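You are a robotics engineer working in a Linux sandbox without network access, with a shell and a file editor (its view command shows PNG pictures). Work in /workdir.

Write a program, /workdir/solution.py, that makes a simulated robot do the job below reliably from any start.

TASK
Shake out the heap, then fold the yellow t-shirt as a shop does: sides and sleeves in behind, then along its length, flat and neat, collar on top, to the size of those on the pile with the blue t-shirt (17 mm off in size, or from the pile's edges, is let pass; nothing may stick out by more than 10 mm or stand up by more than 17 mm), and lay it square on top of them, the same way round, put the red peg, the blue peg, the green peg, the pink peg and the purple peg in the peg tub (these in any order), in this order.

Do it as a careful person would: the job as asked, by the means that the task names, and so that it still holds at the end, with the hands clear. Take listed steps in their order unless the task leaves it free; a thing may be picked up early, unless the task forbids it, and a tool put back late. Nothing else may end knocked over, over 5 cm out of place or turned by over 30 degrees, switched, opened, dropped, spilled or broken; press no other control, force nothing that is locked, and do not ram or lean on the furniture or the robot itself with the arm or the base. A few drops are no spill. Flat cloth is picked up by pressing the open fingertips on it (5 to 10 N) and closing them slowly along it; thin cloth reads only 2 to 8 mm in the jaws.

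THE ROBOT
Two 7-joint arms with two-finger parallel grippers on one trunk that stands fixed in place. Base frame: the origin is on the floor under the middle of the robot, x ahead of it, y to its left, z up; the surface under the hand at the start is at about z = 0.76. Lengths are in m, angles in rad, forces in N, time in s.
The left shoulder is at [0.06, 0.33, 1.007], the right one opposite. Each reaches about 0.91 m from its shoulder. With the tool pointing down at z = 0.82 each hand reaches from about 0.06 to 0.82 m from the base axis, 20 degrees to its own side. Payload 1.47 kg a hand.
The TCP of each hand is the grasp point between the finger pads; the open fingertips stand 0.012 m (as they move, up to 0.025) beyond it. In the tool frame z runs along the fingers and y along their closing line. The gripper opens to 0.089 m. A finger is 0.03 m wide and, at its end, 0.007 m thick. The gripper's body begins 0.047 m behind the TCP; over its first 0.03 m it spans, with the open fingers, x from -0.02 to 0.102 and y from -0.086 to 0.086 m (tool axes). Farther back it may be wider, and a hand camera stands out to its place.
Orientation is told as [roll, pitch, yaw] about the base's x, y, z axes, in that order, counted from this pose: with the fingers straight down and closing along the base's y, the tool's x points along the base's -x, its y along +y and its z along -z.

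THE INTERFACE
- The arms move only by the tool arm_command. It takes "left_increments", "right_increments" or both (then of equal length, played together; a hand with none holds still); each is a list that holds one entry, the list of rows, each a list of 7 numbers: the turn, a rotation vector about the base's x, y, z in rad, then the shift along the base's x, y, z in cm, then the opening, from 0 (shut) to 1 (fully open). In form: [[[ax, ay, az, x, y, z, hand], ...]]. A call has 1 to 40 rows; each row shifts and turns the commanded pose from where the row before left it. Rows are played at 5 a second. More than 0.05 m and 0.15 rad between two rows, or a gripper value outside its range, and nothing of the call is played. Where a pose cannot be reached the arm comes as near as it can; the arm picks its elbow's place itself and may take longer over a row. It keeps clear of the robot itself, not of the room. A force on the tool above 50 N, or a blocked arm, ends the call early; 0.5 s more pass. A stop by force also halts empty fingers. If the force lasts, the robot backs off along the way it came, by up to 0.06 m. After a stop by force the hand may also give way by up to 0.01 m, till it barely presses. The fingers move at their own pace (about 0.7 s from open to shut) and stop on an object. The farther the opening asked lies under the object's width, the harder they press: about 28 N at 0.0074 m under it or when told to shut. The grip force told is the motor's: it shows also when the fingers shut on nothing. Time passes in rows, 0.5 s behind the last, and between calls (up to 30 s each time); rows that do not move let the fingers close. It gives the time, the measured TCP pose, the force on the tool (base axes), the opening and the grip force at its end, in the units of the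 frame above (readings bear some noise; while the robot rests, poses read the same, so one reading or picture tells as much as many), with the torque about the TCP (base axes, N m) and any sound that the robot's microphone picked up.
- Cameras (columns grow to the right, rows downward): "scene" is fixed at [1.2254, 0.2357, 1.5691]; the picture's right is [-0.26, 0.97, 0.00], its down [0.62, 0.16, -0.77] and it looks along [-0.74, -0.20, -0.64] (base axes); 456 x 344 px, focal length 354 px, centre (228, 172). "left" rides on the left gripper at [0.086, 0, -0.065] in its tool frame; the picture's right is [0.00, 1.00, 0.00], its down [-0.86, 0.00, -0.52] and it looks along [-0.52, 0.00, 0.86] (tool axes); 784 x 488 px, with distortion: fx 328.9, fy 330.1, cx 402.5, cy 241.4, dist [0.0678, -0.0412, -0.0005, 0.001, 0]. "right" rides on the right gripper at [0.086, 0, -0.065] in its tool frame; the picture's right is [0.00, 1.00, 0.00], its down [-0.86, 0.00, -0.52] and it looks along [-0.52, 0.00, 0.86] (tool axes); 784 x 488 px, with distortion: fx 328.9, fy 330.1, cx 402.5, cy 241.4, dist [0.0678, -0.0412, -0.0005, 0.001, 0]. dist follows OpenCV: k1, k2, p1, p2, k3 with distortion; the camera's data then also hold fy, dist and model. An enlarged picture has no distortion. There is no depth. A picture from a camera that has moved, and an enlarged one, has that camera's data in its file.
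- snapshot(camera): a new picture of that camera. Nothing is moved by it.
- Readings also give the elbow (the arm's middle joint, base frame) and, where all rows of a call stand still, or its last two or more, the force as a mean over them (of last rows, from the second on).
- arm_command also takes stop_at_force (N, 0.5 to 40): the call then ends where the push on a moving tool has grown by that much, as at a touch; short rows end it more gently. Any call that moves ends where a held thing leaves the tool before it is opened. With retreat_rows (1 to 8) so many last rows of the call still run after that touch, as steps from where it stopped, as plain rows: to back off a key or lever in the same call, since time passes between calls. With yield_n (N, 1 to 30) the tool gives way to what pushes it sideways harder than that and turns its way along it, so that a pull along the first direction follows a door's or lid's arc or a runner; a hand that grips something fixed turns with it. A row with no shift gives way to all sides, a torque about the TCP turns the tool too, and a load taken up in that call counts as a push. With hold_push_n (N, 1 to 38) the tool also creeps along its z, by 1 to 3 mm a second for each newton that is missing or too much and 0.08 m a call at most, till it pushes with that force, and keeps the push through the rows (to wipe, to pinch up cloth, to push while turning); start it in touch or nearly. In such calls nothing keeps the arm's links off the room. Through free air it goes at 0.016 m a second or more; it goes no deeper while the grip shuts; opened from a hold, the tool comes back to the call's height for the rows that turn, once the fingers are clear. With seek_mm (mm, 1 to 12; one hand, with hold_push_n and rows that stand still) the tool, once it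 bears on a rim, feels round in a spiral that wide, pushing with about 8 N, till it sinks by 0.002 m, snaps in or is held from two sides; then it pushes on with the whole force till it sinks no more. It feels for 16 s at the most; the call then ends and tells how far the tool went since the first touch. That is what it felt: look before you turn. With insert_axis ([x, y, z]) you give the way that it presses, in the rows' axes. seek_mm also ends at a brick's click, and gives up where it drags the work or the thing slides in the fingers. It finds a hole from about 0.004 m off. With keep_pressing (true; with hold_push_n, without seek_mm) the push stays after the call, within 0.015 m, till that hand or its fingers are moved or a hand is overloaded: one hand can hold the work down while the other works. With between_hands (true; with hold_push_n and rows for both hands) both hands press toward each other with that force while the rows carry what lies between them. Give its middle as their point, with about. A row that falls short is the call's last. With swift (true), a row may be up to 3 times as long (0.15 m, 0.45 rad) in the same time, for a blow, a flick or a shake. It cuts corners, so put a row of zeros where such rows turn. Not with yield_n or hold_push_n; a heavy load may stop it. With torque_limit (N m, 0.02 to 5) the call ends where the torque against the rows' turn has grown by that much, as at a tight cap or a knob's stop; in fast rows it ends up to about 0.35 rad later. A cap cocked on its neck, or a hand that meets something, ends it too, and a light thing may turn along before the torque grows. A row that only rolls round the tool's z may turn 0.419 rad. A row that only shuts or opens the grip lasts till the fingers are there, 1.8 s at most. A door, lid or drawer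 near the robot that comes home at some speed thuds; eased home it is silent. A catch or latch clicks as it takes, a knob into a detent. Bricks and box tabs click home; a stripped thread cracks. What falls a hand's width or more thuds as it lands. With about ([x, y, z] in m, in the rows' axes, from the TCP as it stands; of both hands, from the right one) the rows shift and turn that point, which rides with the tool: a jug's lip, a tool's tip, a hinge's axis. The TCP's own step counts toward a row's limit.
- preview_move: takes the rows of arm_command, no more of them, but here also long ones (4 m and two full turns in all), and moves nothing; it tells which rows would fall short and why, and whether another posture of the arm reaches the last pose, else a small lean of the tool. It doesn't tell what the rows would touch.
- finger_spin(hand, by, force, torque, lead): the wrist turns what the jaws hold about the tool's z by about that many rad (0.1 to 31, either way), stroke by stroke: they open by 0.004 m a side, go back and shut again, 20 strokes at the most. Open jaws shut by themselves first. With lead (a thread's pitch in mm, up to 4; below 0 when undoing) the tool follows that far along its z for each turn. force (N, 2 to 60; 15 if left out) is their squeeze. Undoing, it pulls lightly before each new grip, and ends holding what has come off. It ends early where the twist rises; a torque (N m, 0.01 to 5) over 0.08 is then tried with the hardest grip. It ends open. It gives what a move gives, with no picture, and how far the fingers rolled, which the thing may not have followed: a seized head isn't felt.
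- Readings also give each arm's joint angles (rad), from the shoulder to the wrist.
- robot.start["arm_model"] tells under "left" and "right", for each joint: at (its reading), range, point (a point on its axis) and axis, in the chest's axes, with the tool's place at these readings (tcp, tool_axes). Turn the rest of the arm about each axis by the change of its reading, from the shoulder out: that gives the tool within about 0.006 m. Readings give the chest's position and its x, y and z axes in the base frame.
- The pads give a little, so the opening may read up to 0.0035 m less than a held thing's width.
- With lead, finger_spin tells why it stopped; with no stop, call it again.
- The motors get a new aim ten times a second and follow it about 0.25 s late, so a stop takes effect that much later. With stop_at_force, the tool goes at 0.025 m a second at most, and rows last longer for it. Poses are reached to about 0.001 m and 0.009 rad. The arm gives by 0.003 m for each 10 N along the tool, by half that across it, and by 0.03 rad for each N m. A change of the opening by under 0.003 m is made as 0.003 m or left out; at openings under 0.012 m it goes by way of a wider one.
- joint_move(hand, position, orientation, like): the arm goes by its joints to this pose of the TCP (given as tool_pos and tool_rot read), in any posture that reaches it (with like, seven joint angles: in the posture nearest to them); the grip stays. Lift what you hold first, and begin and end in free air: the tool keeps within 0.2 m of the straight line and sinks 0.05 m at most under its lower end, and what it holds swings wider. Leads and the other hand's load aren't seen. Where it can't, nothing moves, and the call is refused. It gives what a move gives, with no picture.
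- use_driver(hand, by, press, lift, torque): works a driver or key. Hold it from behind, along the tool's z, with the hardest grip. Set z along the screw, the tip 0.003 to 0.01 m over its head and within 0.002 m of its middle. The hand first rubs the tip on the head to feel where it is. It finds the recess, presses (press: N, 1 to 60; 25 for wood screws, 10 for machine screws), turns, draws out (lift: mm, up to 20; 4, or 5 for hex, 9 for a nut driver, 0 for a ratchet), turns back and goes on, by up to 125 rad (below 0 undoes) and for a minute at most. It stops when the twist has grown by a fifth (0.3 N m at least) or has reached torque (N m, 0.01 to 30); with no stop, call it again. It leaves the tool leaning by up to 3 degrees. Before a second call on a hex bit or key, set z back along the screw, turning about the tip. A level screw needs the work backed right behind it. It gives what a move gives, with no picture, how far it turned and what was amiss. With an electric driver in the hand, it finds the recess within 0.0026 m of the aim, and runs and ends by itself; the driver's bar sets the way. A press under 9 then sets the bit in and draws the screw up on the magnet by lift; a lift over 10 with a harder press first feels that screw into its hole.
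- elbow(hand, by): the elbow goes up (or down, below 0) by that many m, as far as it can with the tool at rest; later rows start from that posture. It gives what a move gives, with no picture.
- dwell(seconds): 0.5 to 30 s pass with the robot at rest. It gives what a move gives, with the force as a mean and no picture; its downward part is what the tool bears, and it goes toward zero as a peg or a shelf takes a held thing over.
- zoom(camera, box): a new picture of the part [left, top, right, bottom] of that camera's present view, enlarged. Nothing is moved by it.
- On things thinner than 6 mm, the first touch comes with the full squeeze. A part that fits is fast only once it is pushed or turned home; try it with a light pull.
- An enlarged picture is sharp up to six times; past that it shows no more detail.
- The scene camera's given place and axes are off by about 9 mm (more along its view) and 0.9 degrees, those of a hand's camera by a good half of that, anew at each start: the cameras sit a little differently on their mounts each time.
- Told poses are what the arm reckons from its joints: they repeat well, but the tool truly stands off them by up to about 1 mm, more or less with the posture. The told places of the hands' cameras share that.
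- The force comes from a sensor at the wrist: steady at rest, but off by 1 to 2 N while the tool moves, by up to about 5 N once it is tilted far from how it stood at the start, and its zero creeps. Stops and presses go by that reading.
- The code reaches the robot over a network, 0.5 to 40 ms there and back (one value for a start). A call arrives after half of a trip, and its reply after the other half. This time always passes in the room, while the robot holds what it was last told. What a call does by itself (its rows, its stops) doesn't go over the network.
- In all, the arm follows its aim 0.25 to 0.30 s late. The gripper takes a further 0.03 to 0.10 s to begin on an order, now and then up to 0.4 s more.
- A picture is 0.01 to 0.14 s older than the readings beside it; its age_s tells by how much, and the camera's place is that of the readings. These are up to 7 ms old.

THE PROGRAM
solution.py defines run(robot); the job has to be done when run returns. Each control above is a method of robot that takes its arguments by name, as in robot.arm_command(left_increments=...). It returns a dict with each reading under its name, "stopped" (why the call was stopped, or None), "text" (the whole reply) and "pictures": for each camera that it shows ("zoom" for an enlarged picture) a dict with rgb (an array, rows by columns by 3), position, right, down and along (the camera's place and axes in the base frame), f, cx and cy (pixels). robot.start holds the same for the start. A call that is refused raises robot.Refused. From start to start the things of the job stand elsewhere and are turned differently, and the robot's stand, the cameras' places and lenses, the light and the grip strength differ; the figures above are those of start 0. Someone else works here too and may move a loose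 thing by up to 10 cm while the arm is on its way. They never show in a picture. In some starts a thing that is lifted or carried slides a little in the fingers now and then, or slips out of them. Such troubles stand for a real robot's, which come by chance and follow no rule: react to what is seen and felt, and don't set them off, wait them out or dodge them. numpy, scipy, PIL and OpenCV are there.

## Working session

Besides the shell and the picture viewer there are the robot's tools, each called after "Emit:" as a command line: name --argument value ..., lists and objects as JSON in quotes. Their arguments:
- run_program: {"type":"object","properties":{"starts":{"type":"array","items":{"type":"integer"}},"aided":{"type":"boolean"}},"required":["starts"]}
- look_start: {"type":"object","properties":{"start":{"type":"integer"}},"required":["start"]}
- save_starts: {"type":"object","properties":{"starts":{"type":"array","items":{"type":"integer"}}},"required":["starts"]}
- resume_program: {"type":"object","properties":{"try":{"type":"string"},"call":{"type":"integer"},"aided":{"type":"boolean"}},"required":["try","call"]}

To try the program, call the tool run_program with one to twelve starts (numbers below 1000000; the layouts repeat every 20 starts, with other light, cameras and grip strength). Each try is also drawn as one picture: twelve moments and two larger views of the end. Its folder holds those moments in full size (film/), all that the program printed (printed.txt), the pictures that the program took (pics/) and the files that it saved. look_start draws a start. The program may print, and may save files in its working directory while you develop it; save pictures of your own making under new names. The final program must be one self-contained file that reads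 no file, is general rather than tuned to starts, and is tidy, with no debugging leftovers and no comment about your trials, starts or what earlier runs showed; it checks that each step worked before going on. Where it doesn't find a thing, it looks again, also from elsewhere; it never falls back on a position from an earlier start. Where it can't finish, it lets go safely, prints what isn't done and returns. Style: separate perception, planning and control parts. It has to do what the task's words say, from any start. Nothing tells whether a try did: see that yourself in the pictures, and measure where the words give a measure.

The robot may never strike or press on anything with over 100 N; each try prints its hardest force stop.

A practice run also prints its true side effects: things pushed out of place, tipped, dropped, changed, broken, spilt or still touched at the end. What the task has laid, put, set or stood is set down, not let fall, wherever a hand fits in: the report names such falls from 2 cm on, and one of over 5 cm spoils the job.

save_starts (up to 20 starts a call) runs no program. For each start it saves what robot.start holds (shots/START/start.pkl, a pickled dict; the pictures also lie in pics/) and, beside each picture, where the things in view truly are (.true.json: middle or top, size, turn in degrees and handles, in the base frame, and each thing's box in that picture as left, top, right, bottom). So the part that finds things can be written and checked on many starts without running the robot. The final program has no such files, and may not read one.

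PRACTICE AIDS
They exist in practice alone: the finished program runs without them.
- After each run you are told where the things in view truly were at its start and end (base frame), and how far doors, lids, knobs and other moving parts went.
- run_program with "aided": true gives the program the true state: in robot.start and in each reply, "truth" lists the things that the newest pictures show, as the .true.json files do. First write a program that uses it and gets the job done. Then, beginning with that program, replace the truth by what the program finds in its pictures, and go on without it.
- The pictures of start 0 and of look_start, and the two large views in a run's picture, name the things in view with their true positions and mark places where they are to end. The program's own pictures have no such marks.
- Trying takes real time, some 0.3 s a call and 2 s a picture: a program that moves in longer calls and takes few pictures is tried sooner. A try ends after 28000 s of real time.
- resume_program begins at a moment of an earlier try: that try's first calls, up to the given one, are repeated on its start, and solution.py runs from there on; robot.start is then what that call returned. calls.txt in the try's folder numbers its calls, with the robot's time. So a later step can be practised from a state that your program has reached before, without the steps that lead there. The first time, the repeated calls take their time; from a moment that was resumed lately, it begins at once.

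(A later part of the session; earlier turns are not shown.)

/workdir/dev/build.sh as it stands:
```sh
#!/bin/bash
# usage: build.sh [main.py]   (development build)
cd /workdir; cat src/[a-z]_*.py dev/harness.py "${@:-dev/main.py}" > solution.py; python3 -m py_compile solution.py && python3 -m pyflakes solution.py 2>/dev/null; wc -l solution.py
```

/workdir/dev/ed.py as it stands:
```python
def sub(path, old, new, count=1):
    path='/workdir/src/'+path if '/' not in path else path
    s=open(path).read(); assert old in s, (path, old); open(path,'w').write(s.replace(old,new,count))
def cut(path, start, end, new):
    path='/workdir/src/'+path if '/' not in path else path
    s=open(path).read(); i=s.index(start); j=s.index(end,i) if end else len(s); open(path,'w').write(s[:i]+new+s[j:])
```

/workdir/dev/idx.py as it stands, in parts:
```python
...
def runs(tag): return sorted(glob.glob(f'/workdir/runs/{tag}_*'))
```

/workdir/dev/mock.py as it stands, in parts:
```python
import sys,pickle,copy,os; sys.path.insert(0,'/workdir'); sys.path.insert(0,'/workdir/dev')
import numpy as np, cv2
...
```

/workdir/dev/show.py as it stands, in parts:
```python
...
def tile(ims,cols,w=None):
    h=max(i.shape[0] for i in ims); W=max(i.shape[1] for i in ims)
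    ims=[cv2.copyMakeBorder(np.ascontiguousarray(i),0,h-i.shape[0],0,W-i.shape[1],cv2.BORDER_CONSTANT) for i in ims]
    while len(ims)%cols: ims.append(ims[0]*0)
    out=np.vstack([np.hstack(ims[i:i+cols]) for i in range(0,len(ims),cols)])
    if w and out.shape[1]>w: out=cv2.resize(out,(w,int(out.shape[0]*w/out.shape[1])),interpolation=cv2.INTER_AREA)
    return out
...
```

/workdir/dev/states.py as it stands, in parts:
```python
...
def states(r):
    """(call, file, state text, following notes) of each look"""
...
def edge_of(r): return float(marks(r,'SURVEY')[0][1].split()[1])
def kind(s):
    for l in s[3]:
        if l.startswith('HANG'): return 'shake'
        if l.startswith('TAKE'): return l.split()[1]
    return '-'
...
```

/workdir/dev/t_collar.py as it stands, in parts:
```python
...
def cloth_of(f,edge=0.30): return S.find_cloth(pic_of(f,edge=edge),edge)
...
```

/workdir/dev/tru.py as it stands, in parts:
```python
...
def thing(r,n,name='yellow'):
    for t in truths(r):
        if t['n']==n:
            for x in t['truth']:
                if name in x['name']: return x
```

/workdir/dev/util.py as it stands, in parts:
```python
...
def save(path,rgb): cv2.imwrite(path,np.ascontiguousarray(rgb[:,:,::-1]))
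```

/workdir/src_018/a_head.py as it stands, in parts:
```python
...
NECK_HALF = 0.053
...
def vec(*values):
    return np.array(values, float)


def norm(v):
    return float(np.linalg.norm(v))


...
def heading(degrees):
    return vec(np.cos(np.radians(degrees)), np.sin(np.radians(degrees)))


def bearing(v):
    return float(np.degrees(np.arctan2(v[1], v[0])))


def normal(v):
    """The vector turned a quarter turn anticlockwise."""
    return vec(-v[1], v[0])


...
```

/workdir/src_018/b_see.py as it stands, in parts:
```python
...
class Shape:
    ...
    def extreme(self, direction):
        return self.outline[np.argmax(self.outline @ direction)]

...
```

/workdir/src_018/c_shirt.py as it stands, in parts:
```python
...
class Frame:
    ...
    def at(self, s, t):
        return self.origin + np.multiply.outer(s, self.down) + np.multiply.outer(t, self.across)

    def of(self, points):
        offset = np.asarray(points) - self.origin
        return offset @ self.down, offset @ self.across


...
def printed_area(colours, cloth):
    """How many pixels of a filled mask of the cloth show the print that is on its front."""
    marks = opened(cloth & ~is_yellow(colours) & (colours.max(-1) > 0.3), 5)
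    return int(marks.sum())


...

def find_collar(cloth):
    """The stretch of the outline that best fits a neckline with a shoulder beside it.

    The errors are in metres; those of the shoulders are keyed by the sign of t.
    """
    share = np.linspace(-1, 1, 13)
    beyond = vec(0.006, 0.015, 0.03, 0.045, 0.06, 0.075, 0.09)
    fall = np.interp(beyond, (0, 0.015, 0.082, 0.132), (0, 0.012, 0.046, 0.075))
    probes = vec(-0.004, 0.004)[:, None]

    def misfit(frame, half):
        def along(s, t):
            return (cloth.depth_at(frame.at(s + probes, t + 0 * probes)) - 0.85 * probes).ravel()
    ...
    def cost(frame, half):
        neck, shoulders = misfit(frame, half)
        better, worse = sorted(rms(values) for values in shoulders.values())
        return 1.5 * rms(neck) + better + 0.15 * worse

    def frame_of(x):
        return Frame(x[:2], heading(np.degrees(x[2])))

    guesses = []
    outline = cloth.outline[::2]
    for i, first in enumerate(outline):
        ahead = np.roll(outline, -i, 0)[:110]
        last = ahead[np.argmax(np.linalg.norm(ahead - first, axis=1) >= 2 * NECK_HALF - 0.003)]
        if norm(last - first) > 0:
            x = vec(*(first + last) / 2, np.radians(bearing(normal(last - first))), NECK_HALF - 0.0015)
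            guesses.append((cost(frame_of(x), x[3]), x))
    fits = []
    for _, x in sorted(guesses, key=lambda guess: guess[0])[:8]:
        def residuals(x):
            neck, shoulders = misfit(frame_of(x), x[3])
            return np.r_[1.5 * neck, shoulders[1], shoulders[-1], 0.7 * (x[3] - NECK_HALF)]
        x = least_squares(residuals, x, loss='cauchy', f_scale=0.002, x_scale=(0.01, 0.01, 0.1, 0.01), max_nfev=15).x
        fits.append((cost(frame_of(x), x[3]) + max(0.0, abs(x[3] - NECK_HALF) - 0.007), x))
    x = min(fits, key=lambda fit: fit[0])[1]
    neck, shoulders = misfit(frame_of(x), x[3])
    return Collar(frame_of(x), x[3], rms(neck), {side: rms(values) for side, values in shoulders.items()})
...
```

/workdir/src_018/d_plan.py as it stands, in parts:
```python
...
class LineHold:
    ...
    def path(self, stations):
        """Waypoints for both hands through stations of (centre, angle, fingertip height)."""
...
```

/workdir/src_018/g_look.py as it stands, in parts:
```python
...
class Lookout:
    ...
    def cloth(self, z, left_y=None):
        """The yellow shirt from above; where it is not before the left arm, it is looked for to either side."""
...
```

View /tmp/a.png

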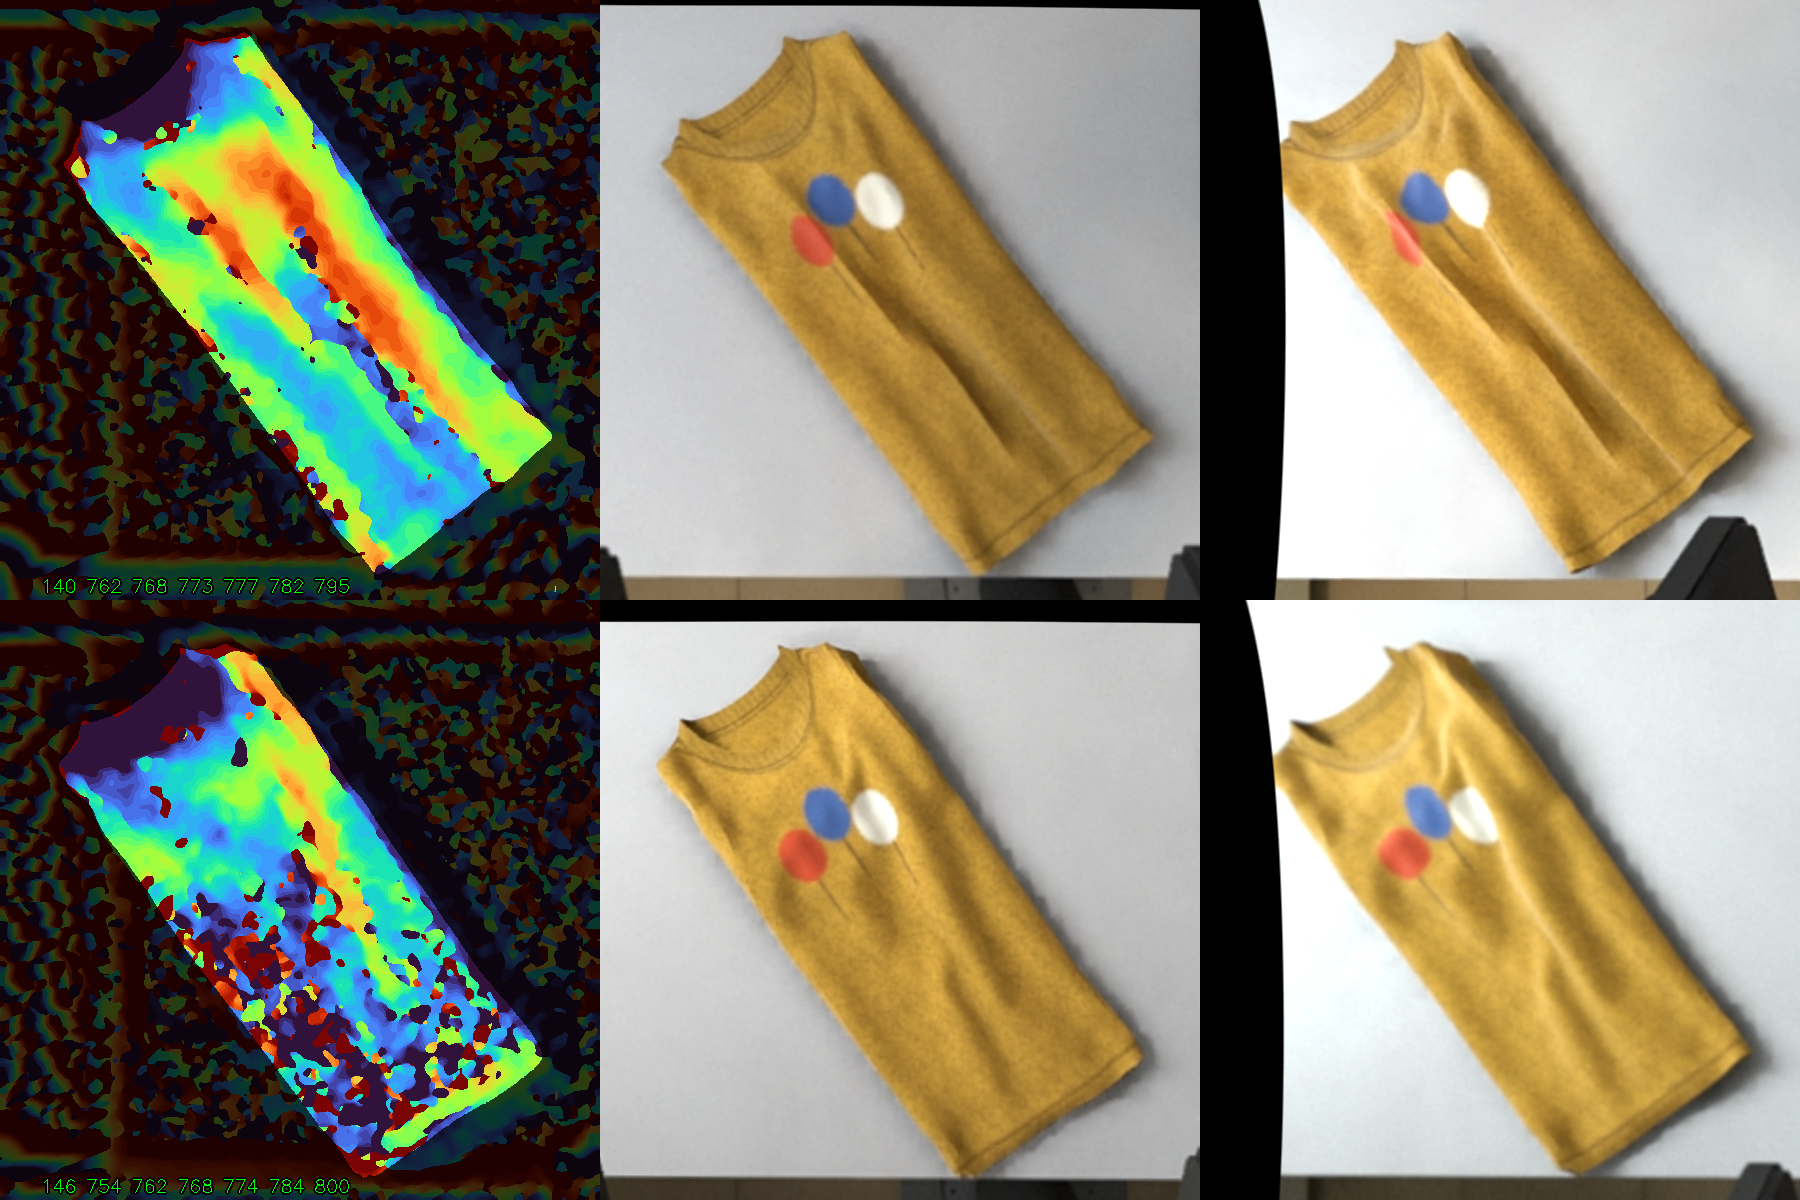

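```bash
cd /workdir; python3 - <<'E'
import sys; sys.path.insert(0,'/workdir/dev')
from ed import *
sub('c_shirt.py','''def find_collar(cloth):
    """The stretch of the outline that best fits a neckline with a shoulder beside it.

    The errors are in metres; those of the shoulders are keyed by the sign of t.
    """''','''def find_collar(cloth, down=None):
    """The stretch of the outline that best fits a neckline with a shoulder beside it.

    Where the shirt's direction is roughly known, only the end that lies that way is searched.
    The errors are in metres; those of the shoulders are keyed by the sign of t.
    """''')
sub('c_shirt.py','''        if norm(last - first) > 0:
            x = vec(*(first + last) / 2, np.radians(bearing(normal(last - first))), NECK_HALF - 0.0015)
            guesses.append((cost(frame_of(x), x[3]), x))
''','''        x = vec(*(first + last) / 2, np.radians(bearing(normal(last - first))), NECK_HALF - 0.0015)
        astray = down is not None and (frame_of(x).down @ down < 0.75 or (x[:2] - cloth.extreme(-down)) @ down > 0.07)
        guesses.append((cost(frame_of(x), x[3]) + astray, x))
''')
E
bash dev/build.sh; cat > /tmp/t1.py <<'E'
import sys; sys.path.insert(0,'/workdir')
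from dev.states import *
from dev.tru import *
from multiprocessing import Pool
S.note=lambda *a:None
def do(r):
    out=[]; ss=states(r)
    for a,b in zip(ss,ss[1:]):
        k=kind(a)
        if any('TROUBLE' in l for l in a[3]): continue
        try: c=cloth_of(b[1],edge_of(r))
        except S.Trouble: continue
        if c.area<0.05: continue
        down={'side':-S.heading(90),'first':-S.heading(37),'second':-S.heading(37),'hem':S.heading(-28)}.get(k)
        q=S.find_collar(c,down); t=thing(r,b[0])
        if not t: continue
        s_,t_=q.frame.of(c.view.points)
        pr=S.printed_area(c.view.colours,c.mask&(np.abs(s_-0.15)<0.08)&(np.abs(t_)<0.09))
        out.append((k,r[-3:],b[0],round(c.area,3),int(S.norm(q.frame.at(0.012,0)-t['neck'][:2])*1000),round(q.neck_error*1000,1),int(q.half_width*1000),[round(v*1000,1) for v in q.shoulder_error.values()],pr,round(float(np.ptp(q.frame.of(c.outline)[0])),3)))
    return out
with Pool(2) as p: R=sum(p.map(do,runs('018')),[])
pickle.dump(R,open('/tmp/R.pkl','wb'))
for k in ('side','hem','corner','shake','second'):
    print(k)
    for x in sorted([x for x in R if x[0]==k],key=lambda x:x[5]): print('  ',*x[1:])
E
python3 /tmp/t1.py
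```

```text
1539 solution.py
side
   141 137 0.123 0 0.9 54 [1.6, 7.7] 4189 0.443
   140 101 0.12 8 1.1 53 [1.3, 9.0] 4174 0.446
   143 109 0.128 13 1.1 53 [8.4, 1.7] 4204 0.454
   143 135 0.118 11 1.1 55 [2.4, 7.5] 4294 0.451
   144 91 0.12 4 1.1 53 [1.5, 7.7] 4202 0.443
   146 108 0.125 14 1.1 54 [7.0, 2.4] 4312 0.449
   135 64 0.114 11 1.2 54 [7.5, 4.2] 3999 0.435
   141 108 0.094 2 1.2 52 [8.0, 2.5] 3673 0.395
   135 74 0.101 20 1.3 41 [10.5, 1.8] 3726 0.442
   137 101 0.11 3 1.3 50 [8.7, 1.2] 3659 0.448
   140 73 0.117 8 1.3 53 [2.9, 6.7] 2412 0.431
   140 134 0.114 7 1.3 51 [8.8, 2.2] 4094 0.444
   141 118 0.115 2 1.3 51 [1.0, 7.4] 4175 0.434
   143 153 0.122 12 1.3 55 [1.5, 7.1] 4300 0.451
   137 76 0.126 3 1.4 51 [8.2, 1.3] 4020 0.453
   138 84 0.119 5 1.4 52 [8.3, 2.9] 4145 0.443
   144 154 0.101 5 1.5 52 [8.2, 2.5] 862 0.417
   137 56 0.12 3 1.6 50 [8.1, 2.4] 1052 0.448
   138 153 0.118 5 1.6 50 [7.3, 1.7] 4135 0.442
   136 161 0.122 3 1.7 51 [2.7, 7.3] 4186 0.44
   142 154 0.125 7 1.7 50 [0.9, 7.1] 4175 0.453
   146 88 0.118 9 1.7 50 [8.4, 2.2] 770 0.446
   141 55 0.104 7 1.8 49 [8.1, 3.1] 929 0.431
   141 77 0.084 7 1.8 48 [8.3, 1.4] 626 0.4
   146 53 0.114 9 1.9 50 [8.0, 2.9] 910 0.447
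   140 62 0.117 8 2.0 44 [3.2, 6.4] 0 0.41
   136 141 0.11 4 2.1 47 [2.8, 8.4] 4087 0.425
   142 144 0.118 5 2.1 47 [8.3, 3.0] 809 0.441
   144 56 0.108 5 2.1 48 [8.0, 1.8] 726 0.444
   138 135 0.113 2 2.2 46 [7.8, 2.3] 1067 0.442
   137 160 0.114 3 2.9 40 [10.0, 2.5] 3902 0.455
   145 63 0.11 16 2.9 44 [8.5, 4.1] 821 0.436
   145 85 0.067 12 3.2 43 [7.6, 2.2] 895 0.4
   135 97 0.099 114 3.4 58 [3.3, 8.3] 733 0.446
   136 131 0.103 6 4.3 45 [6.0, 5.7] 2554 0.414
   145 124 0.104 17 4.5 41 [7.6, 6.4] 1169 0.428
   137 148 0.116 89 4.8 55 [4.7, 9.0] 3924 0.451
   137 138 0.13 84 5.0 43 [9.1, 4.3] 4177 0.48
   135 119 0.063 115 6.0 55 [2.8, 7.4] 821 0.433
hem
   145 53 0.134 11 1.5 46 [3.7, 4.2] 0 0.42
   142 52 0.128 8 2.0 42 [1.9, 3.4] 0 0.413
   140 52 0.119 6 2.3 37 [3.3, 1.4] 0 0.401
   139 130 0.057 111 3.5 54 [9.5, 2.1] 0 0.289
   145 113 0.13 31 8.3 50 [1.3, 2.6] 0 0.428
   136 120 0.118 23 8.5 32 [1.0, 1.8] 0 0.403
   139 103 0.076 96 10.1 56 [2.3, 2.8] 0 0.302
   139 112 0.079 88 10.2 50 [1.5, 2.4] 0 0.314
corner
   141 96 0.093 5 1.1 52 [1.5, 2.1] 4052 0.355
   146 78 0.139 16 1.1 51 [4.6, 1.7] 0 0.444
   138 74 0.12 7 1.2 54 [0.8, 2.9] 3889 0.419
   140 91 0.129 8 1.2 52 [6.1, 4.1] 0 0.438
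   143 73 0.128 10 1.3 54 [0.7, 1.8] 4207 0.438
   135 54 0.124 12 1.4 52 [0.5, 2.8] 3920 0.424
   145 103 0.084 71 1.4 54 [11.5, 10.6] 0 0.368
   135 129 0.074 319 1.5 46 [10.5, 11.3] 0 0.325
   141 67 0.086 1 1.5 50 [0.8, 0.9] 0 0.395
   138 125 0.136 13 1.6 51 [3.9, 0.7] 0 0.437
   135 84 0.092 9 1.7 50 [1.4, 0.9] 0 0.423
   145 75 0.084 8 1.8 48 [3.0, 3.0] 0 0.398
   144 111 0.109 2 1.9 44 [1.9, 6.8] 0 0.443
   135 108 0.079 7 2.1 47 [1.6, 1.3] 0 0.388
   135 138 0.089 11 2.1 49 [0.8, 1.1] 3887 0.367
   145 134 0.08 5 2.1 47 [2.1, 2.9] 0 0.394
   142 71 0.088 223 2.2 50 [3.6, 11.1] 0 0.384
   141 87 0.078 2 2.5 49 [3.9, 3.4] 0 0.39
   145 94 0.064 272 3.1 54 [10.1, 11.2] 0 0.264
   142 111 0.09 7 3.6 45 [2.6, 1.2] 3023 0.388
   145 146 0.09 14 3.6 40 [1.3, 2.4] 3680 0.364
   137 126 0.131 6 3.9 43 [4.9, 1.4] 0 0.45
   142 102 0.088 241 4.1 47 [9.7, 3.0] 0 0.382
   144 81 0.132 7 4.6 45 [6.9, 2.0] 0 0.44
   142 61 0.093 131 5.3 51 [9.6, 1.6] 0 0.279
   144 120 0.093 271 6.5 55 [4.1, 11.5] 0 0.348
   139 121 0.077 165 10.5 53 [9.8, 0.7] 906 0.313
shake
   136 84 0.078 5 1.0 53 [1.3, 8.6] 0 0.415
   139 169 0.091 6 1.0 50 [3.4, 1.0] 0 0.424
   144 141 0.089 5 1.2 54 [5.0, 1.5] 0 0.435
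   141 45 0.088 1 1.4 51 [1.4, 1.6] 0 0.439
   136 45 0.052 123 1.5 50 [11.3, 9.8] 0 0.274
   143 43 0.052 114 1.5 52 [11.2, 9.9] 0 0.263
   137 44 0.095 3 1.6 52 [1.7, 1.4] 0 0.452
   144 44 0.09 6 1.6 51 [3.1, 0.7] 0 0.438
   142 131 0.1 8 1.7 50 [1.5, 1.3] 0 0.444
   143 63 0.079 174 1.9 50 [11.1, 9.8] 0 0.331
   146 43 0.089 14 1.9 49 [1.5, 1.2] 0 0.443
   135 43 0.086 7 2.1 49 [2.6, 1.2] 0 0.43
   139 44 0.052 63 2.3 50 [7.9, 7.1] 0 0.238
   139 63 0.055 164 2.5 45 [11.5, 8.0] 0 0.29
   145 44 0.098 151 2.5 45 [11.3, 9.6] 0 0.369
   140 43 0.095 150 2.6 49 [11.3, 10.0] 0 0.361
   136 110 0.102 197 3.2 51 [11.6, 10.0] 0 0.484
   138 64 0.081 141 3.3 61 [8.8, 10.3] 0 0.419
   142 43 0.096 158 3.7 53 [11.2, 10.3] 0 0.352
   138 44 0.052 137 3.8 51 [8.1, 10.8] 0 0.267
   139 150 0.054 186 4.0 52 [9.6, 3.0] 0 0.324
   142 90 0.063 334 4.4 55 [7.8, 7.9] 0 0.275
second
   140 149 0.077 9 1.2 53 [8.0, 8.9] 3954 0.44
   146 124 0.08 14 1.2 50 [8.3, 8.4] 4194 0.45
   137 91 0.078 5 1.3 52 [8.6, 8.3] 4225 0.449
   140 124 0.075 5 3.3 49 [8.0, 8.7] 3728 0.446
```

```bash
cd /workdir; rm -f /tmp/a.png; python3 - <<'E'
import sys; sys.path.insert(0,'/workdir')
from dev.vv import *
ims=[]
for s in (0,3,7,11,12,14):
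    ims.append(top(f'shots/{s}/pics/000_scene.png',(0.15,1.0,-0.6,0.8,0.0022),0.76))
save('/tmp/a.png',tile(ims,3))
E
```

```text
(no output)
```

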